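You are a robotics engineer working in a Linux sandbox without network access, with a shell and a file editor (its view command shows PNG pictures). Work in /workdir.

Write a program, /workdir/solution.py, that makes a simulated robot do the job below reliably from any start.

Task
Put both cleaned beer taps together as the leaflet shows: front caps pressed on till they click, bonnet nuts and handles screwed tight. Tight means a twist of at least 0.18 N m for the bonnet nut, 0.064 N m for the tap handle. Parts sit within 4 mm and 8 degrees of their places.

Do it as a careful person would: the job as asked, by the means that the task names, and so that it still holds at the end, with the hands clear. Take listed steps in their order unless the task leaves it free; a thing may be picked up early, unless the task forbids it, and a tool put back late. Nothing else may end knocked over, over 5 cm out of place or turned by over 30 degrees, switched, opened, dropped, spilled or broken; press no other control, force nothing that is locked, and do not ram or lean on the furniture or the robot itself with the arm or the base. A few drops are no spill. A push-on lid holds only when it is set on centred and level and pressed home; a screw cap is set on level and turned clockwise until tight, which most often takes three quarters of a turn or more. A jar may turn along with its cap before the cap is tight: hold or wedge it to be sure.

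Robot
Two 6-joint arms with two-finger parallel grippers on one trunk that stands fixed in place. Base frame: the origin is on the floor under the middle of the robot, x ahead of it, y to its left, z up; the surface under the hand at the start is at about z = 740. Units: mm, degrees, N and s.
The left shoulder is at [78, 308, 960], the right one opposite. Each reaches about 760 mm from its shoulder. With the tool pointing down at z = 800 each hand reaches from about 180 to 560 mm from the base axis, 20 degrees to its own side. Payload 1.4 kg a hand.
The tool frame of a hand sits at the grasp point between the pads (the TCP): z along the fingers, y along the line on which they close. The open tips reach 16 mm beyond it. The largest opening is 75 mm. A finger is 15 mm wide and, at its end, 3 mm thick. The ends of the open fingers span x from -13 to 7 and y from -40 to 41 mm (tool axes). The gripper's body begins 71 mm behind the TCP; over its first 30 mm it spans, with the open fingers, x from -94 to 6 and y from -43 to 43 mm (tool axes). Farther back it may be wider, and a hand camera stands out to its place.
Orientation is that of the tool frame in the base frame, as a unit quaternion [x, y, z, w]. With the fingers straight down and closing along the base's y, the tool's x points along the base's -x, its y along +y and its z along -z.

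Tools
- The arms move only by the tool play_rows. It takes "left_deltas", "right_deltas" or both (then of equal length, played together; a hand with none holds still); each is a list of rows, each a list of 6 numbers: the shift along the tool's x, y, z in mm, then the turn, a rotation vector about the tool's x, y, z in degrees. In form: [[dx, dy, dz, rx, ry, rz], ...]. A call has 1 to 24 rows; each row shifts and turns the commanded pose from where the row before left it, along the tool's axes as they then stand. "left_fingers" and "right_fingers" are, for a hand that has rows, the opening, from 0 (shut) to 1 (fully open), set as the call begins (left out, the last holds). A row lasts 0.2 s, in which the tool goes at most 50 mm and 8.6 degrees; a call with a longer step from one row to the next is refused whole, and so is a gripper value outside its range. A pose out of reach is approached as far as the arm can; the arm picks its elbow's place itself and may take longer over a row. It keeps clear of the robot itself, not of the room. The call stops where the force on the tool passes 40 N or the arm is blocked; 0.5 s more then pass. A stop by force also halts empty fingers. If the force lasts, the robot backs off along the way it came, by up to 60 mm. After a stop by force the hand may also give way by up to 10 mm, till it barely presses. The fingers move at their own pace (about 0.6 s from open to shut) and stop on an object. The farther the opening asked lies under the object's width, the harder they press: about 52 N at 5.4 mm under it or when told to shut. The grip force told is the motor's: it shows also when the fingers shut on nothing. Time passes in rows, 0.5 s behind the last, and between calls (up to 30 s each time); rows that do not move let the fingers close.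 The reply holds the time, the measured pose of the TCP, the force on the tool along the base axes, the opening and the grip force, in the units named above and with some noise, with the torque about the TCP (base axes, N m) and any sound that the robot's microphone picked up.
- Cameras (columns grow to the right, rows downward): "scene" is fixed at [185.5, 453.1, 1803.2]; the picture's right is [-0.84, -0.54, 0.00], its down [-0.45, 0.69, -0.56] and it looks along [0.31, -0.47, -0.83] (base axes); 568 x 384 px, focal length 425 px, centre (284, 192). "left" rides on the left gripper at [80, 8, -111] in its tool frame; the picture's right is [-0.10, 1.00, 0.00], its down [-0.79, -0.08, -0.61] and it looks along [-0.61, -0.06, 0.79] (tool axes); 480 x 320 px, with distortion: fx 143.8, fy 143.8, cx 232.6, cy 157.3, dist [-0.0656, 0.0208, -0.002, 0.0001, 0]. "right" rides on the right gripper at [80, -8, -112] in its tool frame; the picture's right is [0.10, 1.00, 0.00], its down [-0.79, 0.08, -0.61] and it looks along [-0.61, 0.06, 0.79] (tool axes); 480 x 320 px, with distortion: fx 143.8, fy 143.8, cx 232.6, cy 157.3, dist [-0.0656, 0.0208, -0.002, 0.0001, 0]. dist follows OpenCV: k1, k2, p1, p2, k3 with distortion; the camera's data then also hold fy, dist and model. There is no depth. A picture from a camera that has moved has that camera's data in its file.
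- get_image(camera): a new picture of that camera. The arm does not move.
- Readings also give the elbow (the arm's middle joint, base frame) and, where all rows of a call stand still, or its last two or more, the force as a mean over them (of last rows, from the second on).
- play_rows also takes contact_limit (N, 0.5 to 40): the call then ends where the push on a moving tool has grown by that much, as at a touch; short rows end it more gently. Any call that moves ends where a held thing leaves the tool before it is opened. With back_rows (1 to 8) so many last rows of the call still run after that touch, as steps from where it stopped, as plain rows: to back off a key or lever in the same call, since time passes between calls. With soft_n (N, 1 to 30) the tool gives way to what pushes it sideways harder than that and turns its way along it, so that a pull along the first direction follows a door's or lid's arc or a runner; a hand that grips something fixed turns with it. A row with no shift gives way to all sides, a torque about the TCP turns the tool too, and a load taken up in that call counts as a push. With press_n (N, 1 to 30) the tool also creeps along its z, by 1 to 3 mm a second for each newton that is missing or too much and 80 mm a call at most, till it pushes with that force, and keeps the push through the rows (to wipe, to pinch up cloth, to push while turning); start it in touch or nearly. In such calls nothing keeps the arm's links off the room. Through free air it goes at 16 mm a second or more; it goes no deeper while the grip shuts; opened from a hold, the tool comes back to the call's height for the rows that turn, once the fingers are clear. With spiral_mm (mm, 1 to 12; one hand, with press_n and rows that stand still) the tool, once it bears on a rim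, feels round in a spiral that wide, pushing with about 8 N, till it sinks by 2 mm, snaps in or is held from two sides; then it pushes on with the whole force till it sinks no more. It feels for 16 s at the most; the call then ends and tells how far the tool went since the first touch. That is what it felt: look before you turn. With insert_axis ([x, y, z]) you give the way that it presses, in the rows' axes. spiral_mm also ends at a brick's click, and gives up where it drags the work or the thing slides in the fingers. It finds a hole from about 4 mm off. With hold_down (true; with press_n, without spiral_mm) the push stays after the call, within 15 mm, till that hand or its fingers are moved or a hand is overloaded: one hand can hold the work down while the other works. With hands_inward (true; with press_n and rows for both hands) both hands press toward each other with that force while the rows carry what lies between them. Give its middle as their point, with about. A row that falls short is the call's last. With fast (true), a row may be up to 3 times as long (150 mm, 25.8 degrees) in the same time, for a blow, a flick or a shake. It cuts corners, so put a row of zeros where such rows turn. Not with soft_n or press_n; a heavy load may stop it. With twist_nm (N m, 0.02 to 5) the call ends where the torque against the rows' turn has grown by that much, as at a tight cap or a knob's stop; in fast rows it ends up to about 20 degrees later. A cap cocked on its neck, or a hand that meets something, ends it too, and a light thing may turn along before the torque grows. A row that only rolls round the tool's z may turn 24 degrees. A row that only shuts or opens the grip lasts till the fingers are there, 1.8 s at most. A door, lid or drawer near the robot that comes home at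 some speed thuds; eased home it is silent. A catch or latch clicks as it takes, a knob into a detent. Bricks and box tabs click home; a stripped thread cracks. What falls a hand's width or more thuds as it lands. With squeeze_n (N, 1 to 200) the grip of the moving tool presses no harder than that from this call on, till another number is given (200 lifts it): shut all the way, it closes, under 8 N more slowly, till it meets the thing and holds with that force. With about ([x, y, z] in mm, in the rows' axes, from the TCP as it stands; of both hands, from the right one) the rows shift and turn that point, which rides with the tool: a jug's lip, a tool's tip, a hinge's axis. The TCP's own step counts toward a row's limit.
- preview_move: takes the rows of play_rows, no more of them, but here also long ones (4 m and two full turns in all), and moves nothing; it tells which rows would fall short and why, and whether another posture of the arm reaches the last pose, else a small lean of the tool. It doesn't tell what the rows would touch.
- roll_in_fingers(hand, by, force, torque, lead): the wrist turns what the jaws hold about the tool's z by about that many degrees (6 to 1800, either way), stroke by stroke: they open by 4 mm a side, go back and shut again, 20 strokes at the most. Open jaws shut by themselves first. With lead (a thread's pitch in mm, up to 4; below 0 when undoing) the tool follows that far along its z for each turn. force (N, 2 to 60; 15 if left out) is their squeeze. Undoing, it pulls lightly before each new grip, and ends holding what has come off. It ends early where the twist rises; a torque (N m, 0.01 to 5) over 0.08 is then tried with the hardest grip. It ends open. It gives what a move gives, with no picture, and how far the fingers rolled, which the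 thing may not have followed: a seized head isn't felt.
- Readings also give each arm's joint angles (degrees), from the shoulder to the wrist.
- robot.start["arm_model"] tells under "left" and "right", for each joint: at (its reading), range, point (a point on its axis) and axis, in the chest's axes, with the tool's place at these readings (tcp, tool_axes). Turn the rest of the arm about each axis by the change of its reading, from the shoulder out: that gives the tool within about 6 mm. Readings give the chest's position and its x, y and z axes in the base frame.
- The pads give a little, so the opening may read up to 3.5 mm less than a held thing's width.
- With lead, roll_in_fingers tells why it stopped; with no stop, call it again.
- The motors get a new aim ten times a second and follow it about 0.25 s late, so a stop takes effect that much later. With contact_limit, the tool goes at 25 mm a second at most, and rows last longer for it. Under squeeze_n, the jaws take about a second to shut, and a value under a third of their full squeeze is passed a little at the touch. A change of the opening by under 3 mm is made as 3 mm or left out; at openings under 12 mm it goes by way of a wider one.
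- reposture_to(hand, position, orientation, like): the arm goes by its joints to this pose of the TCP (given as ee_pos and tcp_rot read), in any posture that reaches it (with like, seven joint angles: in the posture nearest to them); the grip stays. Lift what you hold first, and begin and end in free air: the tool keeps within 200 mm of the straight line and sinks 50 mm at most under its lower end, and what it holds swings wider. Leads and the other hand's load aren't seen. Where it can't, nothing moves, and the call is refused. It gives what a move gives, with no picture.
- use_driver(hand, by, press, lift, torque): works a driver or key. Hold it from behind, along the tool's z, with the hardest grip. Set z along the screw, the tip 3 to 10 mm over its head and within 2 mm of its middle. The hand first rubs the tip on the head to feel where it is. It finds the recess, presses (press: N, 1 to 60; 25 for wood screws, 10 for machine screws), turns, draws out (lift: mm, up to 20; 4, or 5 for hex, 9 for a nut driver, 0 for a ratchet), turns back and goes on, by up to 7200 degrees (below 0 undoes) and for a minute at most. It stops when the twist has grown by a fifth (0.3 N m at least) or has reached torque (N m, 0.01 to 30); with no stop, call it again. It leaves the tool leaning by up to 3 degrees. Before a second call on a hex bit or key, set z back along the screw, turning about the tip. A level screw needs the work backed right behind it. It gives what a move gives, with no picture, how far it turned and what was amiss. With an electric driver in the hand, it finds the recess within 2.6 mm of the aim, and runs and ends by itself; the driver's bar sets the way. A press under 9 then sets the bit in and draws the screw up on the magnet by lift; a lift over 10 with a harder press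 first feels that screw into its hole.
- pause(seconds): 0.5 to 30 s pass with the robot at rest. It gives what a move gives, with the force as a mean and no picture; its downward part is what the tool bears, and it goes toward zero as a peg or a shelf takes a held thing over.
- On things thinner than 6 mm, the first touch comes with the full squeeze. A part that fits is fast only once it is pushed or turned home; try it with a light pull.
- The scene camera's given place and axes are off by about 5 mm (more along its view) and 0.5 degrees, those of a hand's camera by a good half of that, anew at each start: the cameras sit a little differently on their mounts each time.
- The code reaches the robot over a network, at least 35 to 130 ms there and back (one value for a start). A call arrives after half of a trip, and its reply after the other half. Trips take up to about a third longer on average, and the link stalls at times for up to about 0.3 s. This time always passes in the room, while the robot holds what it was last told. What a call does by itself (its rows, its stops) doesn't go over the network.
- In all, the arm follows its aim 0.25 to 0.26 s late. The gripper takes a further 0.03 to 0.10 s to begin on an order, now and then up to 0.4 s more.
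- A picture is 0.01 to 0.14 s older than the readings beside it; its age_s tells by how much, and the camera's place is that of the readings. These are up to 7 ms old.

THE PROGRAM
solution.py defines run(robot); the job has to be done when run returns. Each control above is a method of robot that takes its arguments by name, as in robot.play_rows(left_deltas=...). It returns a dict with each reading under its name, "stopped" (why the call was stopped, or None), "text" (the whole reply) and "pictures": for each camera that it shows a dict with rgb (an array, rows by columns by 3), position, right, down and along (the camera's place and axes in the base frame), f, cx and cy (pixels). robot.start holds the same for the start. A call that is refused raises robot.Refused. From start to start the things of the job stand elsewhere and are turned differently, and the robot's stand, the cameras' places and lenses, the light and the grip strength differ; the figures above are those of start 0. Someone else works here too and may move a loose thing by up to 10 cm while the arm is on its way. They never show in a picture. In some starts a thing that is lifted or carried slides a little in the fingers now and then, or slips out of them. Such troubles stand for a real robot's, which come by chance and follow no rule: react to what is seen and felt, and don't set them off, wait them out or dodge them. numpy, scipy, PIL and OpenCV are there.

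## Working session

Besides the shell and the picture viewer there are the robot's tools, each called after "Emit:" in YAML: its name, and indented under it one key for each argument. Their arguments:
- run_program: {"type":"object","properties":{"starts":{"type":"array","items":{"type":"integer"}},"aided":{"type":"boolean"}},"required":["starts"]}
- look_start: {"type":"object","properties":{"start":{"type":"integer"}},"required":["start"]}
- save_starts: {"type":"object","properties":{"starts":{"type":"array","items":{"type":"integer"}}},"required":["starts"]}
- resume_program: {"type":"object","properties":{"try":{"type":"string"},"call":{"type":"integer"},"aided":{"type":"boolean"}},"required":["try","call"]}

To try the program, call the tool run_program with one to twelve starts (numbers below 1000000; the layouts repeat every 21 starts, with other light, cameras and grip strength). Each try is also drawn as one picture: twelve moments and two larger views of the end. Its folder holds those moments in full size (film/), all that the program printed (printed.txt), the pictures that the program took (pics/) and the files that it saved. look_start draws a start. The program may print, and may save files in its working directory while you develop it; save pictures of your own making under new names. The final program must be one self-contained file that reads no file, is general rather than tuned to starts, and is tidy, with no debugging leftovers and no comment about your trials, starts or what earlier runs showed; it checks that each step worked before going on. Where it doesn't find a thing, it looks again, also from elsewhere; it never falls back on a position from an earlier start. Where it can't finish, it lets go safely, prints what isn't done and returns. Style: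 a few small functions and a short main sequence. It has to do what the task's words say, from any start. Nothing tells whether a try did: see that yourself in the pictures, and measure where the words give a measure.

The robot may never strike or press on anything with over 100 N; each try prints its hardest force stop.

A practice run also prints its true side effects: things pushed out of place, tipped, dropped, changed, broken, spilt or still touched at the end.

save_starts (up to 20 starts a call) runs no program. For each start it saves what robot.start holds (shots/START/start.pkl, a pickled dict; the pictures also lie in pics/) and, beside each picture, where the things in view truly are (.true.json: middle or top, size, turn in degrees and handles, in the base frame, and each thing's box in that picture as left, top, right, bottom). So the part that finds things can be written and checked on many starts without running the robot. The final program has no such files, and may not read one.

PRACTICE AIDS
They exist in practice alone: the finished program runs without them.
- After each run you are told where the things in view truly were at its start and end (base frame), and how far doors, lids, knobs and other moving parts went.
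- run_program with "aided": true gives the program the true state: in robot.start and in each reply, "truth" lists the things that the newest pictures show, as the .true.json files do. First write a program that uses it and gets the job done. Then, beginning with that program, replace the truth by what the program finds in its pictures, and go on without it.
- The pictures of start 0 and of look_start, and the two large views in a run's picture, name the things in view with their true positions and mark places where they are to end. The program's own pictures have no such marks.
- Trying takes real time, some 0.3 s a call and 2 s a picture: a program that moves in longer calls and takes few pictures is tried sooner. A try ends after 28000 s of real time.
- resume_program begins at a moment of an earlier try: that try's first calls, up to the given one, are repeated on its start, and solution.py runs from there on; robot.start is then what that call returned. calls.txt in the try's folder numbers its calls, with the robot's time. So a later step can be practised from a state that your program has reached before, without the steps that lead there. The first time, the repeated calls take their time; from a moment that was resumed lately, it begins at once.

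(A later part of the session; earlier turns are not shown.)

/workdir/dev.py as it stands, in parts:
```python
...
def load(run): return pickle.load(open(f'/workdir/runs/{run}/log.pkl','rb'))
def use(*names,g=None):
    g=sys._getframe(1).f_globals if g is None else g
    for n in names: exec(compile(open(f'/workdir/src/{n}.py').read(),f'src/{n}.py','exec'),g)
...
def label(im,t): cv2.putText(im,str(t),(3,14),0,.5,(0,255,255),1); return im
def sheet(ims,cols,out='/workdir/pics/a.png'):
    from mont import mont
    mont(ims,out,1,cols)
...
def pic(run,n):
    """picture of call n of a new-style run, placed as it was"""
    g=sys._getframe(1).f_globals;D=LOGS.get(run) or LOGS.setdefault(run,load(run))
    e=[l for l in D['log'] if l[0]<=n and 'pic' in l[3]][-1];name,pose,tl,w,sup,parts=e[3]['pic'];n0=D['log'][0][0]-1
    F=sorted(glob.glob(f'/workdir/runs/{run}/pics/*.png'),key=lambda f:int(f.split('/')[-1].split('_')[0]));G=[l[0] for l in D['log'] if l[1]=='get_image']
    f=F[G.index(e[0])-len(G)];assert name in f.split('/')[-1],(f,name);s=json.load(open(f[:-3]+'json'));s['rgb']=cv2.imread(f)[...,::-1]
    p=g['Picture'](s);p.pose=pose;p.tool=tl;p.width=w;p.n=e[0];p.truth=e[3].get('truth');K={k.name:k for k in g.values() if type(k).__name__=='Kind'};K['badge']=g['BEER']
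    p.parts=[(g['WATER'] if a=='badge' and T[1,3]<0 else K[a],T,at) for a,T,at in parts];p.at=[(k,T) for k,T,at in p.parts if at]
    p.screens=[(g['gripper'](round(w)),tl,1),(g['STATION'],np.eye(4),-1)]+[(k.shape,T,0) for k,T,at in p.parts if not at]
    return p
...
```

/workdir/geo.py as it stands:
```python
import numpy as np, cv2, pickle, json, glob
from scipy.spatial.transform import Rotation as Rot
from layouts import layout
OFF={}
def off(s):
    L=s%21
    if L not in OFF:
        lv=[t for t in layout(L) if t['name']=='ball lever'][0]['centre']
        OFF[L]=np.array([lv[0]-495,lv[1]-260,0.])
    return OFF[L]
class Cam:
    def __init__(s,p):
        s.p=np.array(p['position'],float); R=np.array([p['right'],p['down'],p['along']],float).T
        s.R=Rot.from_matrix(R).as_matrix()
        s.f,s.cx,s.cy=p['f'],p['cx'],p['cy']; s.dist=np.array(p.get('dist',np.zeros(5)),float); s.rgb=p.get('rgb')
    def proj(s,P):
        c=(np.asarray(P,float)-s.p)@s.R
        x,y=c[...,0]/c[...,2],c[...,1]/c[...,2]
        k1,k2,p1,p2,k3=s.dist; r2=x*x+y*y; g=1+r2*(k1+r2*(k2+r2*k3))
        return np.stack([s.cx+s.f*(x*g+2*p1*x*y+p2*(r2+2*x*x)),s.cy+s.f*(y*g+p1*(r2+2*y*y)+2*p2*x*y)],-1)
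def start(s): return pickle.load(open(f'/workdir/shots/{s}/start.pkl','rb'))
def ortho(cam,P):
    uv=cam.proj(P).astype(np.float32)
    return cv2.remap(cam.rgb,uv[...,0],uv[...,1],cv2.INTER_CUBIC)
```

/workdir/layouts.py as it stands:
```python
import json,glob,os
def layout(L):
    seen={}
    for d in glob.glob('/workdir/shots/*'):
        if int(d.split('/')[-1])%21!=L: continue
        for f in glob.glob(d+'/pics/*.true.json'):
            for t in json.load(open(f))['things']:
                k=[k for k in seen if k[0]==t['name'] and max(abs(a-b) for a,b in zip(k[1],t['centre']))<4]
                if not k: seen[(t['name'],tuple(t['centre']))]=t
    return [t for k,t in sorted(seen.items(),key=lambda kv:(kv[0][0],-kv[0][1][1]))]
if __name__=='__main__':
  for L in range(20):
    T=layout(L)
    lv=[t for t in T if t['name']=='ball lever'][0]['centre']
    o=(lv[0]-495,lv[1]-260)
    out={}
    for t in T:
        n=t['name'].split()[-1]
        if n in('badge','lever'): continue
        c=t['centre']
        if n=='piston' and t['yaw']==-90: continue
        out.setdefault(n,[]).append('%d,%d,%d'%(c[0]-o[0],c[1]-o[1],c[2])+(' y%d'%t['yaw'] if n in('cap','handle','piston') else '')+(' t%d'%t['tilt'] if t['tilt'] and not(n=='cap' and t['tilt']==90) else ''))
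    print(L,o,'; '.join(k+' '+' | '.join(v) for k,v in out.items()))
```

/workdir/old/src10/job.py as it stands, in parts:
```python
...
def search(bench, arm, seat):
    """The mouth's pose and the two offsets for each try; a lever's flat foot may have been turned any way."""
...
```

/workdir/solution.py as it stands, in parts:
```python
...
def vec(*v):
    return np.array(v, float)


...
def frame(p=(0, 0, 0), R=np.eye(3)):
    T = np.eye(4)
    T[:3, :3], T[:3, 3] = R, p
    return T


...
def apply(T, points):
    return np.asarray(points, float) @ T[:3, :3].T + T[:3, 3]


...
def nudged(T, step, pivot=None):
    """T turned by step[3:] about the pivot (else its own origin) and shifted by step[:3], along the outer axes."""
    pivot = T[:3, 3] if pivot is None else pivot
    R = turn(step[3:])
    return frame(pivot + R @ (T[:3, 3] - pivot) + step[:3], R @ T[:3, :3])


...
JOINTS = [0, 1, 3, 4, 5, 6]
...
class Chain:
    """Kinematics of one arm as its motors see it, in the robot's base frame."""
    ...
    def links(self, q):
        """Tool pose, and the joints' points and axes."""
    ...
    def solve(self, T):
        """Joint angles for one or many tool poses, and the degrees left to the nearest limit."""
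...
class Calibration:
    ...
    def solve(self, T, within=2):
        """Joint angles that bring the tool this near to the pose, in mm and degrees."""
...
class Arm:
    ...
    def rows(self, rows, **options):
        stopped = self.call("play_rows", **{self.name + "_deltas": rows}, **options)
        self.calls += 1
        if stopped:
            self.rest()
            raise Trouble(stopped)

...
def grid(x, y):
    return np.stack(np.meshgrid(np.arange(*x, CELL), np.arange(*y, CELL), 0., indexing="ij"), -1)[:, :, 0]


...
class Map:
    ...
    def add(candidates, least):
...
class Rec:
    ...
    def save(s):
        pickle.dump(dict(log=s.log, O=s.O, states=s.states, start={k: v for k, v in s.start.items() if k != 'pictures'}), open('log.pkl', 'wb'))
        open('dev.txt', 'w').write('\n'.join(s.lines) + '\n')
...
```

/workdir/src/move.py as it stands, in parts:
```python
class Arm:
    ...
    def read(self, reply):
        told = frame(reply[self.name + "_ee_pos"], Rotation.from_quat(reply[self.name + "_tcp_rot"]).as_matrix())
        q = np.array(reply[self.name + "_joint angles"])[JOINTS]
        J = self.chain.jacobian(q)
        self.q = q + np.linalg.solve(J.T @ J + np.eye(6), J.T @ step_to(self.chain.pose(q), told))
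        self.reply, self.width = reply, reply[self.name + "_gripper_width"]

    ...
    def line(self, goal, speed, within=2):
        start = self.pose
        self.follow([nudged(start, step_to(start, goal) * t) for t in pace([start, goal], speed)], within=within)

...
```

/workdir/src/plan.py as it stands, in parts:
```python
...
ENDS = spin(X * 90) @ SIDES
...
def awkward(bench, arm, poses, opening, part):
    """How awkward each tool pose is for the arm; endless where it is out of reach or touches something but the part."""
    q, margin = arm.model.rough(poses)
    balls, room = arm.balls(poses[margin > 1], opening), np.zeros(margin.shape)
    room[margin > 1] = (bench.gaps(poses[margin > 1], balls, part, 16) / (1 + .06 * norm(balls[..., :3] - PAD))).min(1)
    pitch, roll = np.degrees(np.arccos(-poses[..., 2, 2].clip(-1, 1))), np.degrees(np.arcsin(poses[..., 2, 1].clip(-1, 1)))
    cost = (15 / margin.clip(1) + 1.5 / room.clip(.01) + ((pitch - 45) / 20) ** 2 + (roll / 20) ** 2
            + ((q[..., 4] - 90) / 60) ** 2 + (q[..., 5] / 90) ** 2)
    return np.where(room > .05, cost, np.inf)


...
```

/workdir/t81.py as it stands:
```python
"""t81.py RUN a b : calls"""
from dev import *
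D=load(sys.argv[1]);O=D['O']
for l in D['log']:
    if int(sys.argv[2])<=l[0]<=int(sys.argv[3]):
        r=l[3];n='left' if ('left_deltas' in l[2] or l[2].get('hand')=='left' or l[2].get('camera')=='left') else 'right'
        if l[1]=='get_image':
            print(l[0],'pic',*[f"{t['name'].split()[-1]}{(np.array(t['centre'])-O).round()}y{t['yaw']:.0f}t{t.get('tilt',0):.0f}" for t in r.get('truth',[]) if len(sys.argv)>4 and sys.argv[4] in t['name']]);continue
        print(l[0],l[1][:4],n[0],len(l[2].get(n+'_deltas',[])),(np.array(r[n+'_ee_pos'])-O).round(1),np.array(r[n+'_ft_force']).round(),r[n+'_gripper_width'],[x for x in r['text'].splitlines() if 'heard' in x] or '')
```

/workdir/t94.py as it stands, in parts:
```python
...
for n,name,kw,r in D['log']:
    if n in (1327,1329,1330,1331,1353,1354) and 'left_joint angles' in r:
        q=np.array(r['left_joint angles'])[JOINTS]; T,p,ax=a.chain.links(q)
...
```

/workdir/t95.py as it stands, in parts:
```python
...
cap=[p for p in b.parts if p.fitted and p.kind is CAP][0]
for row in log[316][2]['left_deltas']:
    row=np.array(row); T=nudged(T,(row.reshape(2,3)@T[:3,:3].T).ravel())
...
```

```bash
cd /workdir; export OMP_NUM_THREADS=1 OPENBLAS_NUM_THREADS=1; cat > t96.py <<'E'
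from dev import *
import re,collections
C=collections.Counter()
for f in sorted(glob.glob('runs/03[0-9]_*/log.pkl')) if len(sys.argv)<2 else sorted(glob.glob(f'runs/{sys.argv[1]}_*/log.pkl')):
    D=pickle.load(open(f,'rb'));O=D['O']
    for l in D['log']:
        if l[1]=='get_image': continue
        for x in l[3].get('text','').splitlines():
            if x.startswith(('left_','right_','time','chest')) or 'joints allow' in x: continue
            C[re.sub(r'[-\d.]+','#',x)[:110]]+=1
            if 'out of reach' in x:
                n=x.split()[0];print(f[5:17],l[0],(np.array(l[3][n+'_ee_pos'])-O).round(),np.round(l[3][n+'_joint angles']),len(l[2].get(n+'_deltas',[])),x[:5],x[57:170])
for k,v in C.most_common(30): print(v,k)
E
python3 t96.py | tail -60
```

```text
036_start180 704 [-200.    2.   56.] [ 55.  22.   0. 128.   7. 114.  16.] 6 right : row 1 (row 1: the arm would meet the robot's body; short by 20.0 mm and 2.0 degrees)
036_start180 708 [-200.    2.   56.] [ 55.  22.   0. 128.   7. 114.  16.] 24 right : row 1 (row 1: the arm would meet the robot's body; short by 46.0 mm and 5.0 degrees)
036_start180 709 [-200.    2.   56.] [ 55.  22.   0. 128.   7. 114.  16.] 11 right : row 1 (row 1: the arm would meet the robot's body; short by 43.0 mm and 4.0 degrees)
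036_start180 712 [-200.    1.   56.] [ 55.  22.   0. 128.   7. 114.  16.] 24 right : row 1 (row 1: the arm would meet the robot's body; short by 44.0 mm and 5.0 degrees)
036_start180 713 [-200.    1.   56.] [ 55.  22.   0. 128.   7. 114.  16.] 11 right : row 1 (row 1: the arm would meet the robot's body; short by 45.0 mm and 4.0 degrees)
036_start181 484 [-215.  -20.   66.] [ 63.  22.   0. 145. -40. 112.   5.] 24 left   row 4 (row 4: the arm would meet the robot's body; short by 3.0 mm and 0.0 degrees)
036_start181 485 [-216.  -18.   65.] [ 63.  22.   0. 145. -39. 112.   5.] 7 left   row 1 (row 1: the arm would meet the robot's body; short by 26.0 mm and 3.0 degrees)
036_start181 489 [-220.  -10.   58.] [ 63.  22.   0. 146. -37. 112.   6.] 24 left   row 1 (row 1: the arm would meet the robot's body; short by 47.0 mm and 7.0 degrees)
036_start181 490 [-187.  167.   98.] [ 30. -10.   0. 161. -17.  96.   5.] 16 left   row 7 (row 7: the arm would meet the robot's body; short by 34.0 mm and 4.0 degrees)
036_start181 493 [-189.  167.   97.] [ 30. -10.   0. 161. -17.  95.   5.] 24 left   row 1 (row 1: the arm would meet the robot's body; short by 46.0 mm and 7.0 degrees)
036_start181 499 [-193.  160.   87.] [ 31.  -7.   0. 161. -18.  95.   5.] 24 left   row 1 (row 1: the arm would meet the robot's body; short by 35.0 mm and 5.0 degrees)
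036_start181 518 [-195.  153.   75.] [ 33.  -2.   0. 161. -22.  96.   6.] 24 left   row 1 (row 1: the arm would meet the robot's body; short by 36.0 mm and 5.0 degrees)
036_start181 538 [-196.  145.   62.] [ 34.   2.   0. 160. -26.  96.   7.] 24 left   row 1 (row 1: the arm would meet the robot's body; short by 34.0 mm and 5.0 degrees)
036_start181 539 [-196.  145.   63.] [ 34.   2.   0. 160. -26.  96.   7.] 3 left   row 1 (row 1: the arm would meet the robot's body; short by 4.0 mm and 1.0 degrees)
036_start181 971 [-200. -225.   64.] [ -1.   1.   0. 158.  -9.  59. -12.] 24 right : row 10 (row 10: the arm would meet the robot's body; short by 3.0 mm and 6.0 degrees)
036_start181 972 [-200. -225.   64.] [ -1.   1.   0. 158.  -9.  59. -12.] 7 right : row 1 (row 1: the arm would meet the robot's body; short by 2.0 mm and 3.0 degrees)
036_start181 989 [-197. -233.   66.] [ -5.   4.   0. 156.  -7.  57.   0.] 24 right : row 13 (row 13: the arm would meet the robot's body; short by 3.0 mm and 7.0 degrees)
036_start181 1011 [-198. -223.   63.] [ -0.   2.   0. 157. -10.  59. -11.] 24 right : row 10 (row 10: the arm would meet the robot's body; short by 3.0 mm and 6.0 degrees)
036_start181 1021 [-226. -220.   56.] [ 20.  -8.   0. 164.  -8.  83. -24.] 24 right : row 9 (row 9: the arm would meet the robot's body; short by 1.0 mm and 3.0 degrees)
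036_start181 1022 [-225. -221.   56.] [ 20.  -8.   0. 164.  -8.  84. -24.] 1 right : row 1 (row 1: the arm would meet the robot's body; short by 9.0 mm and 1.0 degrees)
036_start181 1026 [-254. -206.   48.] [ 34.  10.   0. 143.  30.  86. -76.] 22 right : row 5 (row 5: the arm would meet the robot's body; short by 13.0 mm and 8.0 degrees)
036_start181 1029 [-263. -227.   55.] [ 38.  11.   0. 143.  37.  94. -87.] 24 right : row 3 (row 3: the arm would meet the robot's body; short by 3.0 mm and 3.0 degrees)
036_start181 1033 [-324. -193.   79.] [ 50.  22.   0. 128.  53.  92. -26.] 24 right : row 9 (row 9: the arm would meet the robot's body; short by 4.0 mm and 3.0 degrees)
036_start181 1324 [-192.   35.   59.] [ 53.  20.   0. 130.   2. 112.  32.] 11 left   row 7 (row 7: the arm would meet the robot's body; short by 6.0 mm and 5.0 degrees)
036_start181 1331 [-173.   64.   76.] [24. 61.  0. 68. 84. 65. 57.] 3 left   row 3 (row 3: joint 4 at its end (1 is at the shoulder); short by 8.0 mm and 1.0 degrees)
036_start181 1344 [-192.   35.   59.] [ 53.  20.   0. 130.   2. 112.  32.] 11 left   row 7 (row 7: the arm would meet the robot's body; short by 6.0 mm and 4.0 degrees)
036_start181 1354 [-181.   65.   86.] [24. 64.  0. 64. 92. 64. 60.] 3 left   row 1 (row 1: joint 4 at its end (1 is at the shoulder); short by 6.0 mm and 1.0 degrees)
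036_start181 1365 [-191.   38.   59.] [ 53.  20.   0. 130.   2. 113.  33.] 11 left   row 7 (row 7: the arm would meet the robot's body; short by 5.0 mm and 3.0 degrees)
036_start181 1387 [-191.   38.   59.] [ 53.  20.   0. 130.   2. 112.  32.] 11 left   row 7 (row 7: the arm would meet the robot's body; short by 6.0 mm and 4.0 degrees)
036_start181 1404 [-191.   36.   60.] [ 52.  20.   0. 130.   2. 112.  32.] 11 left   row 7 (row 7: the arm would meet the robot's body; short by 6.0 mm and 4.0 degrees)
036_start181 1414 [-197.   73.  107.] [27. 56.  0. 70. 92. 72. 68.] 3 left   row 3 (row 3: joint 4 at its end (1 is at the shoulder); short by 4.0 mm and 2.0 degrees)
036_start181 1425 [-191.   37.   57.] [ 52.  20.   0. 130.   1. 112.  32.] 11 left   row 7 (row 7: the arm would meet the robot's body; short by 6.0 mm and 5.0 degrees)
036_start181 1435 [-185.   66.   82.] [24. 63.  0. 67. 90. 64. 61.] 3 left   row 3 (row 3: joint 4 at its end (1 is at the shoulder); short by 9.0 mm and 6.0 degrees)
036_start181 1446 [-191.   37.   59.] [ 52.  20.   0. 130.   2. 112.  32.] 11 left   row 7 (row 7: the arm would meet the robot's body; short by 7.0 mm and 4.0 degrees)
036_start181 1468 [-190.   38.   59.] [ 52.  20.   0. 130.   2. 112.  32.] 11 left   row 7 (row 7: the arm would meet the robot's body; short by 6.0 mm and 4.0 degrees)
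036_start181 1476 [-162.   68.   81.] [24. 62.  0. 63. 88. 69. 60.] 3 left   row 3 (row 3: joint 4 at its end (1 is at the shoulder); short by 13.0 mm and 1.0 degrees)
036_start182 250 [-213.   33.   73.] [ 58.  22.   0. 123.   5. 106.  22.] 11 left   row 6 (row 6: the arm would meet the robot's body; short by 6.0 mm and 3.0 degrees)
036_start182 321 [-104.  -86.   70.] [ 49.  77.   0.  19.  71.  68. -52.] 24 left   row 2 (row 2: the arm can't take that pose from this posture; short by 14.0 mm and 3.0 degrees)
036_start182 325 [-112.  -98.   45.] [ 50.  80.   0.  18.  69.  68. -54.] 24 left   row 1 (row 1: the arm can't take that pose from this posture; short by 5.0 mm and 5.0 degrees)
036_start298 645 [-189.   45.   56.] [ 47.  15.   0. 138.  -0. 113.  31.] 13 left   row 9 (row 9: the arm would meet the robot's body; short by 3.0 mm and 2.0 degrees)
1970 stops so far: #, the hardest at # N
106 hardest press of base, trunk or arm so far: # N
73 heard: snap
53 the left forearm leant on something, up to # N
49 right hand out of reach, approached as far as the arm can: row # (row #: the arm would meet the robot's body; 
32 heard: thud
26 left hand out of reach, approached as far as the arm can: row # (row #: the arm would meet the robot's body; s
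10 stopped in row # (right hand): the force on the tool passed its limit at # N (the readings are from after the 
7 heard: pop
7 stopped in row # (left hand): the arm was blocked (forearm on something outside); the commanded pose is now th
6 stopped in row # (right hand): the held thing left the tool; the commanded pose is now the measured one
6 left hand out of reach, approached as far as the arm can: row # (row #: the arm would meet the other arm; shor
5 left hand out of reach, approached as far as the arm can: row # (row #: joint # at its end (# is at the should
3 stopped in row # (left hand): the force on the tool passed its limit at # N (the readings are from after the s
3 right hand out of reach, approached as far as the arm can: row # (row #: joint # at its end (# is at the shoul
2 heard: thud, thud
2 stopped in row # (left hand): the held thing left the tool; the commanded pose is now the measured one
2 left hand out of reach, approached as far as the arm can: row # (row #: the arm can't take that pose from this
1 stopped in row # (left hand): the arm was blocked; the commanded pose is now the measured one
1 heard: pop, thud
```

```bash
cd /workdir; export OMP_NUM_THREADS=1 OPENBLAS_NUM_THREADS=1; cat > t97.py <<'E'
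from dev import *
import solution as S
from solution import *
import matplotlib; matplotlib.use('Agg'); import matplotlib.pyplot as plt
rows=[];runs=set()
for f in sorted(glob.glob('runs/03[0-9]_*/log.pkl')):
    D=pickle.load(open(f,'rb')); ch={n:Chain(D['start'],n) for n in ('left','right')}
    for l in D['log']:
        if l[1]!='play_rows': continue
        n='left' if 'left_deltas' in l[2] else 'right'; bad="robot's body" in l[3]['text']
        q=np.array(l[3][n+'_joint angles'])[JOINTS]
        if q[2]<110 and not bad: continue
        if bad: runs.add(f[5:17])
        T,p,_=ch[n].links(q); s=1 if n=='left' else -1
        w=apply(T,vec(-44,0,-166))
        rows.append((bad,*q,*(p[3]*(1,s,1)),*(p[4]*(1,s,1)),*(w*(1,s,1)),*(p[2]*(1,s,1))))
R=np.array(rows);np.save('body.npy',R);b=R[:,0]>0
print(sorted(runs))
fig,ax=plt.subplots(2,3,figsize=(15,9))
for a,(i,j,t) in zip(ax.flat,[(7,8,'p3 xy'),(10,11,'p4 xy'),(13,14,'wrist xy'),(7,9,'p3 xz'),(1,3,'J1 J3'),(3,4,'J3 J4')]):
    a.plot(R[~b,i],R[~b,j],'.',ms=2);a.plot(R[b,i],R[b,j],'rx');a.set_title(t);a.grid()
plt.tight_layout();plt.savefig('pics/a.png',dpi=70)
E
python3 t97.py
```

```text
Traceback (most recent call last):
  File "/workdir/t97.py", line 4, in <module>
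    import matplotlib; matplotlib.use('Agg'); import matplotlib.pyplot as plt
    ^^^^^^^^^^^^^^^^^
ModuleNotFoundError: No module named 'matplotlib'
```

```bash
cd /workdir; export OMP_NUM_THREADS=1 OPENBLAS_NUM_THREADS=1; python3 - <<'E'
s=open('t97.py').read()
s=s.replace("import matplotlib; matplotlib.use('Agg'); import matplotlib.pyplot as plt\n","")
s=s[:s.index('fig,ax')]+'''
def plot(x,y,b,t):
    im=np.full((400,460,3),255,np.uint8);lo=np.array([x.min(),y.min()]);sp=np.array([np.ptp(x),np.ptp(y)])
    px=lambda u,v:(int(40+(u-lo[0])/sp[0]*400),int(370-(v-lo[1])/sp[1]*350))
    for k,val in enumerate((x,y)):
        st=50 if sp[k]>200 else 20 if sp[k]>70 else 10
        for g in np.arange(np.ceil(lo[k]/st)*st,lo[k]+sp[k],st):
            p=px(g,lo[1]) if k==0 else px(lo[0],g);cv2.line(im,p,(p[0],20) if k==0 else (440,p[1]),(220,220,220));cv2.putText(im,f'{g:.0f}',(p[0]-12,390) if k==0 else (0,p[1]),0,.35,(0,0,0))
    for u,v in zip(x[~b],y[~b]): cv2.circle(im,px(u,v),1,(200,100,0),-1)
    for u,v in zip(x[b],y[b]): cv2.circle(im,px(u,v),3,(0,0,255),1)
    cv2.putText(im,t,(50,14),0,.5,(0,0,0));return im
ims=[plot(R[:,i],R[:,j],b,t) for i,j,t in [(7,8,'p3 xy'),(10,11,'p4 xy'),(13,14,'wrist xy'),(7,9,'p3 xz'),(1,3,'J1 J3'),(3,4,'J3 J4')]]
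cv2.imwrite('pics/a.png',np.vstack([np.hstack(ims[:3]),np.hstack(ims[3:])]))
'''
open('t97.py','w').write(s)
E
python3 t97.py
```

```text
['030_start112', '030_start117', '031_start112', '031_start113', '031_start114', '033_start150', '035_start192', '035_start234', '036_start176', '036_start177', '036_start179', '036_start180', '036_start181', '036_start182', '036_start298']
```

View /workdir/pics/a.png

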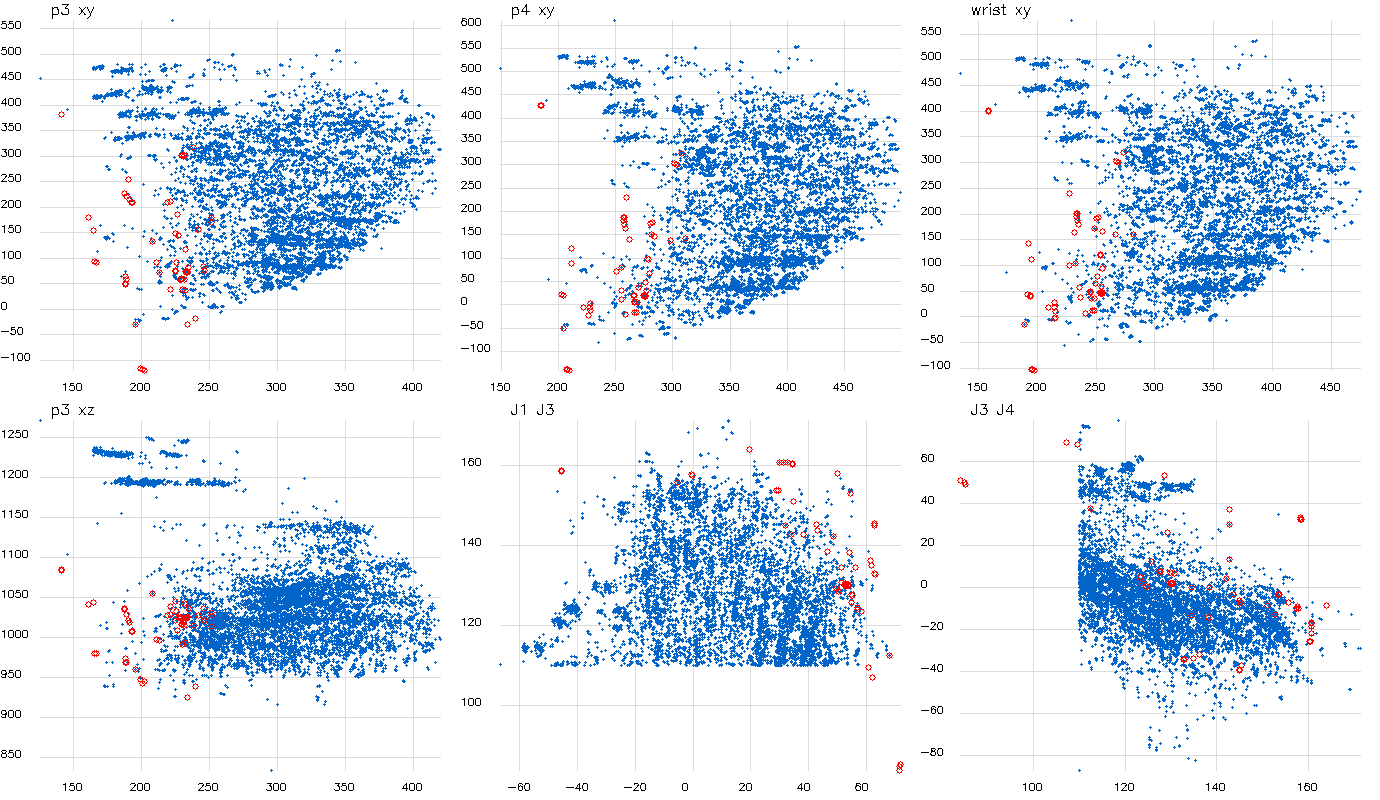

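```bash
cd /workdir; export OMP_NUM_THREADS=1 OPENBLAS_NUM_THREADS=1; cat > t98.py <<'E'
from dev import *
import re
import solution as S
from solution import *
rows=[]
for f in sorted(glob.glob('runs/03[0-9]_*/log.pkl')):
    D=pickle.load(open(f,'rb')); ch={n:Chain(D['start'],n) for n in ('left','right')}; cmd={'left':None,'right':None}
    for l in D['log']:
        if l[1]=='reposture_to': cmd[l[2]['hand']]=frame(l[2]['position'],Rotation.from_quat(l[2]['orientation']).as_matrix())
        if l[1]!='play_rows': continue
        n='left' if 'left_deltas' in l[2] else 'right'; T=cmd[n]
        if T is None: continue
        m=re.search(r"\(row (\d+): the arm would meet the robot's body; short by ([\d.]+) mm and ([\d.]+)",l[3]['text']); k=int(m.group(1)) if m else 99
        Ts=[]
        for i,row in enumerate(l[2][n+'_deltas'][:k],1):
            T=nudged(T,(np.reshape(row,(2,3))@T[:3,:3].T).ravel()); Ts.append(T)
        cmd[n]=None if 'out of reach' in l[3]['text'] or l[3]['stopped'] else T
        if cmd[n] is None and not m: continue
        for i,T in enumerate(Ts,1):
            w=apply(T,vec(-44,0,-166))
            if w[0]>310 and i!=k: continue
            if i!=k and i%2 and i!=k-1: continue
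            q=ch[n].solve(T)[0]; _,p,_=ch[n].links(q)
            rows.append(dict(bad=i==k,q=q,T=T,p=p,side=1 if n=='left' else -1,run=f[5:17],n=l[0],short=m and (float(m.group(2)),float(m.group(3)))))
pickle.dump(rows,open('body.pkl','wb'));print(len(rows))
np.set_printoptions(precision=0)
for r in rows:
    if r['bad']: s=(1,r['side'],1);print(r['run'],r['n'],r['q'],r['T'][:3,3]*s,apply(r['T'],vec(-44,0,-166))*s,r['p'][3]*s,r['short'])
E
python3 t98.py
```

```text
13954
030_start112 186 [ 58.  28. 125.   3. 126.  53.] [319.  17. 781.] [240.  14. 933.] [ 223.   39. 1001.] (5.0, 0.0)
030_start117 1100 [ 35.   8. 154. -13. 113.  33.] [311. 179. 783.] [246. 172. 942.] [ 215.  193. 1006.] (11.0, 1.0)
031_start112 305 [ 58.  28. 124.   4. 125.  53.] [319.  17. 781.] [242.  13. 935.] [ 226.   37. 1003.] (5.0, 0.0)
031_start113 306 [ 54.  19. 139. -12.  97.   9.] [275.  21. 781.] [231.  60. 943.] [ 207.   94. 1004.] (3.0, 0.0)
031_start114 306 [ 57.  21. 136. -12.  97.  11.] [272.  -2. 782.] [230.  42. 942.] [ 207.   78. 1003.] (5.0, 0.0)
033_start150 53 [ 72.  60.  85.  49. 130. -38.] [294.  -1. 757.] [193. -98. 856.] [ 199. -116.  928.] (4.0, 1.0)
035_start192 60 [ 72.  59.  86.  49. 130. -37.] [295.   1. 758.] [193. -97. 856.] [ 198. -114.  928.] (7.0, 2.0)
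035_start234 61 [ 72.  59.  85.  49. 130. -37.] [293.  -2. 758.] [191. -99. 856.] [ 196. -115.  928.] (4.0, 1.0)
036_start176 879 [ 30.  -2. 156.  -2. 121.  43.] [306. 224. 809.] [237. 196. 964.] [ 207.  214. 1029.] (11.0, 0.0)
036_start176 1143 [ 63.  27. 134. -32. 104.  16.] [280. -76. 800.] [210.   2. 936.] [184.  53. 982.] (4.0, 0.0)
036_start177 845 [ 33.   8. 146.   8. 119.  24.] [308. 219. 799.] [264. 169. 957.] [ 245.  181. 1028.] (3.0, 6.0)
036_start177 951 [ 55.  18. 129.   3. 118.  37.] [316.  30. 815.] [243.  36. 971.] [ 223.   65. 1036.] (11.0, 4.0)
036_start177 989 [ 55.  17. 128.   8. 117.  32.] [312.  41. 820.] [246.  39. 978.] [ 226.   66. 1045.] (1.0, 3.0)
036_start177 1087 [ 55.  18. 129.   4. 118.  37.] [315.  30. 815.] [243.  36. 971.] [ 223.   65. 1036.] (12.0, 4.0)
036_start177 1123 [ 53.  16. 131.   6. 111.  27.] [303.  46. 811.] [247.  53. 974.] [ 227.   79. 1040.] (6.0, 6.0)
036_start179 215 [ 47.  11. 145.  -6. 116.  43.] [310. 104. 797.] [240. 110. 954.] [ 215.  136. 1018.] (16.0, 1.0)
036_start179 347 [ 69.  40. 111.  40. 116. -56.] [267.  63. 777.] [187. -22. 903.] [192. -35. 975.] (7.0, 0.0)
036_start179 367 [ 44.  12. 144.  -6. 112.  40.] [317. 104. 798.] [253. 115. 956.] [ 225.  141. 1020.] (4.0, 1.0)
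036_start179 515 [ 49.   7. 144.  -0. 118.  45.] [305.  98. 817.] [233. 104. 972.] [ 208.  132. 1037.] (18.0, 1.0)
036_start179 1179 [ 49.  17. 132.  22. 114.  81.] [282.  84. 795.] [248.  82. 964.] [ 240.   91. 1037.] (2.0, 3.0)
036_start180 696 [ 54.  19. 131.   3. 113.  24.] [302.  43. 800.] [243.  45. 961.] [ 223.   72. 1027.] (2.0, 5.0)
036_start181 484 [ 63.  19. 146. -38. 113.   6.] [284. -14. 811.] [188.  45. 941.] [162.  97. 986.] (3.0, 0.0)
036_start181 971 [ -2.   2. 158.  -9.  58.  -7.] [296. 225. 800.] [264. 308. 947.] [ 229.  307. 1013.] (3.0, 6.0)
036_start181 989 [ -8.   5. 155.  -6.  55.   7.] [307. 234. 806.] [274. 329. 946.] [ 242.  324. 1012.] (3.0, 7.0)
036_start181 1011 [ -2.   3. 158.  -9.  57.  -5.] [296. 224. 800.] [265. 309. 946.] [ 230.  307. 1012.] (3.0, 6.0)
036_start181 1021 [ 20.  -7. 163.  -7.  86. -20.] [278. 221. 796.] [229. 237. 960.] [ 193.  250. 1023.] (1.0, 3.0)
036_start181 1324 [ 54.  18. 134.  -3. 116.  37.] [311.  38. 804.] [240.  52. 960.] [ 217.   83. 1024.] (6.0, 5.0)
036_start181 1344 [ 54.  18. 134.  -2. 116.  37.] [312.  38. 806.] [242.  51. 962.] [ 219.   82. 1025.] (6.0, 4.0)
036_start181 1365 [ 54.  18. 134.  -2. 116.  36.] [313.  39. 806.] [242.  52. 961.] [ 219.   83. 1025.] (5.0, 3.0)
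036_start181 1387 [ 54.  17. 134.  -2. 116.  36.] [313.  39. 806.] [242.  52. 962.] [ 219.   83. 1025.] (6.0, 4.0)
036_start181 1404 [ 54.  17. 134.  -2. 116.  36.] [312.  39. 806.] [242.  52. 962.] [ 219.   83. 1025.] (6.0, 4.0)
036_start181 1425 [ 54.  18. 134.  -3. 116.  36.] [312.  39. 804.] [242.  52. 960.] [ 219.   82. 1024.] (6.0, 5.0)
036_start181 1446 [ 54.  17. 134.  -2. 116.  37.] [312.  38. 806.] [241.  52. 962.] [ 219.   82. 1025.] (7.0, 4.0)
036_start181 1468 [ 54.  18. 134.  -2. 116.  36.] [313.  38. 806.] [242.  52. 961.] [ 219.   82. 1025.] (6.0, 4.0)
036_start182 250 [ 59.  19. 127.   0. 109.  25.] [292. -16. 819.] [231.  14. 977.] [ 210.   49. 1039.] (6.0, 3.0)
036_start298 645 [ 47.  13. 141.  -3. 116.  34.] [316.  95. 801.] [248.  95. 959.] [ 223.  122. 1024.] (3.0, 2.0)
```

```bash
cd /workdir; export OMP_NUM_THREADS=1 OPENBLAS_NUM_THREADS=1; cat > t99.py <<'E'
from dev import *
from solution import *
rows=pickle.load(open('body.pkl','rb'))
b=np.array([r['bad'] for r in rows])
C=np.array([apply(r['T'],vec(86,r['side']*8,-120))*(1,r['side'],1) for r in rows])
s=open('t97.py').read();exec(s[s.index('def plot'):s.index('ims=')])
k=(C[:,0]<260)&(C[:,2]<1050)
W=np.array([apply(r['T'],vec(-44,0,-166))*(1,r['side'],1) for r in rows]);k2=W[:,2]<1080
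cv2.imwrite('pics/a.png',np.hstack([plot(C[k,0],C[k,1],b[k],'cam xy'),plot(C[k,0],C[k,2],b[k],'cam xz'),plot(C[k,1],C[k,2],b[k],'cam yz')]))
np.set_printoptions(precision=0);print(C[b][[0,1,3,5,8,9,10,11,15,16,19,21,22,23,25]])
E
python3 t99.py
```

```text
[[174.  17. 812.]
 [170. 174. 827.]
 [179. 122. 831.]
 [256.  17. 899.]
 [169. 180. 844.]
 [178.  30. 804.]
 [174. 207. 860.]
 [176.  60. 853.]
 [168. 108. 836.]
 [276.  81. 923.]
 [166.  27. 867.]
 [179.  90. 810.]
 [175. 300. 841.]
 [177. 283. 858.]
 [175. 308. 855.]]
```

View /workdir/pics/a.png

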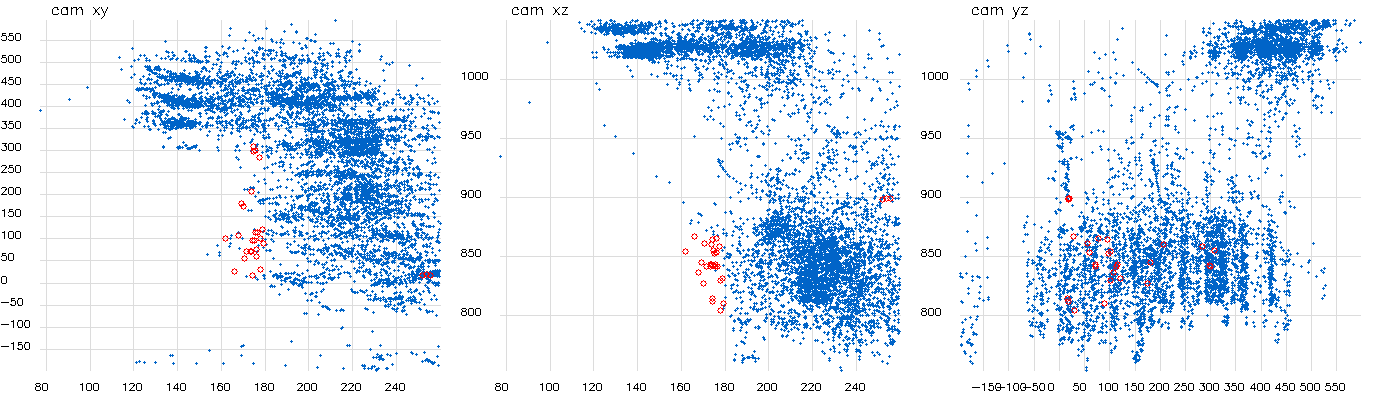

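```bash
cd /workdir; export OMP_NUM_THREADS=1 OPENBLAS_NUM_THREADS=1; cp -r src old/src11
python3 t96.py | grep -v "robot's body" | grep '^0' | grep -v 036_start18 | cut -c1-200; cat t88.py | head -30; sed -n '40,70p' dev.py; cat t29.py | head -40
```

```text
030_start116 956 [-346. -258.  241.] [ 83.  44.   0.  58.  26. 101.   6.] 24 left   row 16 (row 16: the arm would meet the other arm; short by 8.0 mm and 1.0 degrees)
030_start116 1005 [-346. -259.  244.] [ 83.  43.   0.  59.  24. 100.   6.] 24 left   row 16 (row 16: the arm would meet the other arm; short by 7.0 mm and 1.0 degrees)
030_start116 1055 [-346. -260.  240.] [ 83.  44.   0.  58.  25. 101.   6.] 24 left   row 17 (row 17: the arm would meet the other arm; short by 8.0 mm and 1.0 degrees)
030_start116 1058 [-342. -269.  252.] [ 83.  44.   0.  58.  23. 101.   7.] 24 left   row 1 (row 1: the arm would meet the other arm; short by 20.0 mm and 0.0 degrees)
030_start116 1060 [-343. -264.  250.] [ 83.  44.   0.  57.  24. 102.   7.] 5 left   row 1 (row 1: the arm would meet the other arm; short by 23.0 mm and 8.0 degrees)
036_start176 1146 [-151.   87.   84.] [ 32.  11.   0. 139.  -7.  72. -35.] 24 left   row 22 (row 22: the arm would meet the other arm; short by 5.0 mm and 1.0 degrees)
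036_start179 1187 [-218.  -10.   77.] [ 45.  60.   0.  64.  87.  79. -32.] 15 right : row 12 (row 12: joint 4 at its end (1 is at the shoulder); short by 3.0 mm and 1.0 degrees)
036_start179 1189 [-216.  -12.   76.] [ 44.  60.   0.  63.  87.  78. -32.] 24 right : row 1 (row 1: joint 4 at its end (1 is at the shoulder); short by 4.0 mm and 4.0 degrees)
036_start179 1192 [-234.  -18.   57.] [ 50.  63.   0.  66.  87.  85. -41.] 4 right : row 1 (row 1: joint 4 at its end (1 is at the shoulder); short by 10.0 mm and 5.0 degrees)
from dev import *
use('base','vision','models','arm','move','find')
KINDS = {'valve piston': PISTON, 'front cap': CAP, 'ball lever': LEVER, 'ball washer': WASHER, 'bonnet nut': NUT, 'brass collar': COLLAR, 'tap handle': HANDLE, 'beer badge': BEER, 'water badge': WATER}
def surveys(run): return [int(l.split()[0]) for l in open(f'runs/{run}/dev.txt') if ' survey ' in l]
def sv(run,end):
    D=load(run);P=[pic(run,n) for n in looks(run,end-36,end)];T={}
    P=[p for p in P if len(p.at)!=1 or True][-14:]
    for p in P:
        for t in p.truth or []:
            if t['name'] in KINDS: T[t['name'],tuple(np.round(t['centre'],-1))]=(KINDS[t['name']],t['centre']-D['O'],t)
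    return P,[Part(k,T_) for k,T_,at in P[-1].parts if not at],list(T.values())
if __name__=='__main__':
  ims=[]
  for run,end,ph in (('034_start152',748,(159,-232,13)),('034_start168',188,(159,-192,7)),('034_start170',853,(172,-301,10))):
    P,known,T=sv(run,end);print(run,len(P),[(c.round(),t['yaw'],t.get('tilt')) for k,c,t in T if k is LEVER])
    c=[c for k,c,t in T if k is LEVER and abs(c[2]-130)>3 and abs(c[2]-48)>2]
    for pt in [vec(*ph)]+c[:1]:
      Q=sorted([p for p in P if p.inside(p.pixels(pt),8) and not p.screened(pt[None]+Z*5)[0]],key=lambda p:norm(p.eye-pt))[:3]
      ims+=[label(show(p,[],3,around(p,pt,42)),f'{p.n} {norm(p.eye-pt):.0f}') for p in Q]+[np.zeros((252,252,3),np.uint8)]*(3-len(Q))
  sheet(ims,6)
        x=int(round((A-ur[0])*sc));cv2.putText(im,str(A),(x-10,im.shape[0]-3),0,.35,(0,255,255),1)
        for B in range(int(np.ceil(vr[0]/step))*step,int(vr[1])+1,step):
            y=int(round((vr[1]-B)*sc));cv2.drawMarker(im,(x,y),(0,0,255),0,5)
    for B in range(int(np.ceil(vr[0]/step))*step,int(vr[1])+1,step):
        cv2.putText(im,str(B),(1,int((vr[1]-B)*sc)+4),0,.35,(0,255,255),1)
    return im
def allpics(g,runs=('009_start0','009_start2','009_start4','009_start13')):
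    return [p for r in runs for p in pics(r,g=g)]
def db(name='db.pkl'):
    g=sys._getframe(1).f_globals;out=[];G={}
    for d in pickle.load(open('/workdir/'+name,'rb')):
        p=g['Picture'].__new__(g['Picture']);p.__dict__.update(d);p.rgb=p.rgb.astype(np.float32)
        w=round(p.width);G[w]=G.get(w) or g['gripper'](w);p.screens=[(G[w],p.tool,3)];out.append(p)
    return out
def best(P,pt,direction,n=3,power=3,pad=25):
    """pictures that see pt from about this direction, near"""
    pt=np.array(pt,float);d=np.array(direction,float);d/=np.linalg.norm(d);sc=[]
    Q=pt+pad*np.array([[0,0,0],[1,0,0],[-1,0,0],[0,1,0],[0,-1,0],[0,0,1],[0,0,-1]])
    for p in P:
        v=p.eye-pt;r=np.linalg.norm(v)
        ok=p.inside(p.pixels(Q)).all() and not p.screened(Q).any()
        sc.append(ok*max(0,v@d/r)**power/r)
    return [P[i] for i in np.argsort(sc)[::-1][:n]]

def things(p,g=None):
    g=sys._getframe(1).f_globals if g is None else g
    K={k.name:k for k in g.values() if type(k).__name__=='Kind'};K['badge']=g['BEER']
    return [(K[n].shape,T,(0,255,0)) for n,T in p.note[8]]
def survey(run):
    g=sys._getframe(1).f_globals;P=pics(run,g=g)
    for p in P: p.screens.append((g['STATION'],np.eye(4),-1))
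"""t29.py THRESHOLD L...: planner on true layouts; a trailing r reverses lying handles and caps"""
from dev import *
use('base','vision','models','arm','move','find','bench','plan','job')
import geo,os
from layouts import layout
def fmt(v, n=1): return '[' + ' '.join(f'{x:.{n}f}' for x in np.ravel(v)) + ']'
def ang(T): return f"y{np.degrees(np.arctan2(T[1,2],T[0,2])):.0f}p{np.degrees(np.arccos(-T[2,2])):.0f}r{np.degrees(np.arcsin(T[2,1])):.0f}{'F' if T[2,0]>0 else ''}"
R27=['027_start%d'%s for s in (45,46,49,50,51,53,54,57,58,61)]
KINDS = {'valve piston': PISTON, 'front cap': CAP, 'ball lever': LEVER, 'ball washer': WASHER, 'bonnet nut': NUT, 'brass collar': COLLAR, 'tap handle': HANDLE}
HIDDEN={4:(66,-171),7:(90,234),8:(151,125),11:(10,421),12:(114,354),16:(13,168)}
Arm.reposture=lambda *a:None
runs={int(r.split('start')[1])%21:r for r in R27+R28}
def walls(L):
    return pickle.load(open(f'cache/{runs.get(L,runs[9])}.pkl','rb'))[0]
def bench_of(L,rev=False):
    class R: start=pickle.load(open(f'shots/{L}/start.pkl','rb'))
    O=geo.off(L)+(555,-100,740);globals()['find_station']=lambda p:frame(O)
    b=Bench(R());b.walls=walls(L);b.parts=[p for p in b.parts if p.kind in(LEVER,)+BADGES]
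    for t in layout(L):
        k=KINDS.get(t['name'])
        if k in(None,LEVER): continue
        c=t['centre']-O;yaw=t['yaw']+90;tilt=t['tilt']
        if k is PISTON: tilt=90
        if k is CAP or (k is HANDLE and tilt>45): yaw=(yaw+90)%180-90+180*rev
        if k in RINGS and 10<tilt<80: yaw=t['yaw']
        if k in RINGS and tilt==180: tilt=0
        if tilt==0: yaw=0
        b.parts.append(Part(k,shifted(spin(Z*yaw)@spin(-Y*tilt),c)))
    if L in HIDDEN: b.parts.append(Part(WASHER,frame((*HIDDEN[L],6))))
    for side in(1,-1):
        if not any(p.kind is PISTON and p.place[1]*side>0 for p in b.parts): b.parts.append(Part(*HOLDERS[0 if side>0 else 4]))
    return b
def chain(b,p,seat,first=None):
    o=f'{seat.name} {fmt(p.place,0)} {fmt(p.pose[:3,2])}'
    for k in range(4):
        plan=first if first and not k else plan_fetch(b,p,seat)
        if plan.arm is None: o+=' NONE';break
        g=plan.grip;T=placing(b,plan.arm,p,g.tool,g.hold.width,plan.target)[1]
        o+=f' | {plan.cost:.0f} {plan.arm.name[0]} g{g.cost:.0f} w{g.hold.width} {"" if norm(g.away-Z*30)<1 else fmt(g.away,0)}{ang(plan.pose@g.tool)}>{ang(T@g.tool)}'
        if plan.target is seat: break
```

```bash
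cd /workdir; export OMP_NUM_THREADS=1 OPENBLAS_NUM_THREADS=1; awk '$1>=925 && $1<=1070' runs/030_start116/dev.txt | cut -c1-150 | head -30; python3 t81.py 030_start116 950 960 | cut -c1-150; sed -n '70,100p' dev.py; sed -n '40,80p' t29.py
```

```text
945 1484s   check T[0 -58 129]y100t0 0.62 [-0.9 0.3 0.1]
945 1484s #17 put_on right brass collar
952 1497s   inspect brass collar sure [-220.6 -271.9 6.0] [-0.02 -0.02 1.00] 0.63 T[-221 -272 6]y44t0
952 1497s   plan 5.8 left w20 y-69p49r1
958 1515s TROUBLE the brass collar is not where it was 0.00 [0.0 0.0 0.0]
994 1577s survey badge[12 260 48]0.70 badge[12 -340 48]0.70 handle[-6 -222 21]0.65 collar[-221 -271 6]0.56
1000 1597s   inspect brass collar sure [-220.5 -271.9 5.9] [-0.02 -0.01 1.00] 0.60 T[-221 -272 6]y44t0
1000 1597s   plan 5.8 left w20 y-69p50r1
1007 1616s TROUBLE the brass collar is not where it was 0.00 [0.0 0.0 0.0]
1043 1681s survey badge[12 260 48]0.66 badge[12 -341 47]0.66 handle[-5 -222 21]0.63 collar[-220 -271 6]0.60
1050 1704s   inspect brass collar sure [-220.5 -271.6 5.9] [-0.02 -0.01 1.00] 0.60 T[-221 -272 6]y44t0
1050 1704s   plan 5.8 left w20 y-69p50r1
950 pic
951 play r 12 [-204.7 -250.6   51.3] [-1.  1.  0.] 74.9 
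952 pic
953 play l 1 [-293.3  521.6  266.4] [-1.  1. -1.] 30.0 
954 play r 19 [-288.6 -517.   266.9] [ 1. -1.  0.] 74.9 
955 play l 24 [-32.6 110.2 287.1] [-5.  3. -2.] 30.0 
956 play l 24 [-345.8 -258.5  241.4] [-1.  6. -1.] 30.0 
957 play l 5 [-342.5 -271.2  260.4] [-1.  5. -1.] 30.0 
958 pic
959 repo l 0 [-343.  -270.9  261.2] [-0.  2. -0.] 30.0 
960 play l 1 [-342.8 -270.9  261.3] [-1.  2. -1.] 41.0 
    for p in P: p.screens.append((g['STATION'],np.eye(4),-1))
    D=load(run);O=D['notes'][0][2];T={}
    for r in [D['start']]+[l[2] for l in D['log']]:
        for t in r.get('truth',[]):
            if t['name'] in g['KINDS']: T[t['name'],tuple(np.round(t['centre'],-1))]=(g['KINDS'][t['name']],g['true_pose'](t,O))
    return P,list(T.values())
def nears(run):
    """[(kind, true pose, pictures)]"""
    g=sys._getframe(1).f_globals;P=pics(run,'near',g=g);D=load(run);O=D['notes'][0][2];out={}
    K={k.name:k for k in g['KINDS'].values()}
    for n,p in zip([n for n in D['notes'] if n[1]=='target'],P):
        p.screens.append((g['STATION'],np.eye(4),-1))
        T=[g['true_pose'](t,O) for t in p.truth if g['KINDS'].get(t['name']) is K[n[2]]]
        T=[t for t in T if np.linalg.norm(t[:3,3]-n[3][:3,3])<5]
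        if T: out.setdefault((n[2],tuple(n[3][:3,3])),(K[n[2]],T[0],[]))[2].append(p)
    return list(out.values())
R28=['028_start%d'%s for s in (64,66,67,69,70,71,72,75,78,79,81,82)]
def pic(run,n):
    """picture of call n of a new-style run, placed as it was"""
    g=sys._getframe(1).f_globals;D=LOGS.get(run) or LOGS.setdefault(run,load(run))
    e=[l for l in D['log'] if l[0]<=n and 'pic' in l[3]][-1];name,pose,tl,w,sup,parts=e[3]['pic'];n0=D['log'][0][0]-1
    F=sorted(glob.glob(f'/workdir/runs/{run}/pics/*.png'),key=lambda f:int(f.split('/')[-1].split('_')[0]));G=[l[0] for l in D['log'] if l[1]=='get_image']
    f=F[G.index(e[0])-len(G)];assert name in f.split('/')[-1],(f,name);s=json.load(open(f[:-3]+'json'));s['rgb']=cv2.imread(f)[...,::-1]
    p=g['Picture'](s);p.pose=pose;p.tool=tl;p.width=w;p.n=e[0];p.truth=e[3].get('truth');K={k.name:k for k in g.values() if type(k).__name__=='Kind'};K['badge']=g['BEER']
    p.parts=[(g['WATER'] if a=='badge' and T[1,3]<0 else K[a],T,at) for a,T,at in parts];p.at=[(k,T) for k,T,at in p.parts if at]
    p.screens=[(g['gripper'](round(w)),tl,1),(g['STATION'],np.eye(4),-1)]+[(k.shape,T,0) for k,T,at in p.parts if not at]
    return p
LOGS={}
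def looks(run,a,b):
    D=LOGS.get(run) or LOGS.setdefault(run,load(run));return [l[0] for l in D['log'] if a<=l[0]<=b and 'pic' in l[3]]
        if plan.target is seat: break
        p.pose=plan.target.pose;o+=f' to {fmt(p.place[:2],0)}{fmt(p.pose[:3,2])}t{plan.target.tilt}'
        if first: break
    return o,k,plan
if __name__=='__main__':
  for A in sys.argv[2:]:
    L=int(A.rstrip('r'));b=bench_of(L,A[-1]=='r');t=time.time();out=[]
    for p in cramped(b):
        seat=Seat(p.kind,1 if p.place[1]>0 else -1);out.append('CRAMPED '+chain(b,p,seat,best_plan(b,p,p.pose,free_spots(b,p,seat.side)))[0])
    for action,seat in leaflet():
        if action is screw:
            a,poses=plan_strokes(b,seat.part,vec(*seat.mouth[:2,3],THREADS[seat.kind][0]))
            seat.part.pose=seat.pose(THREADS[seat.kind][1])
            if len(poses)<13 or sys.argv[1]=='0': out.append(f'screw {seat.name} {a.name} {ang(poses[0])} {len(poses)}')
        if action is push_home: seat.part.pose=seat.pose(27)
        if action is not put_on: continue
        c=[p for p in b.parts if not p.fitted and p.kind is seat.kind]
        if not c: out.append('missing '+seat.name);seat.part=Part(seat.kind,seat.pose());continue
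        p=seat.part=max(c,key=lambda p:seat.side*p.place[1])
        o,k,plan=chain(b,p,seat)
        if k or plan.cost>float(sys.argv[1]): out.append(o)
        p.pose=seat.pose();p.fitted=True
    print(f'L{A} {time.time()-t:.0f}s',*out,sep='\n  ',flush=True)
```

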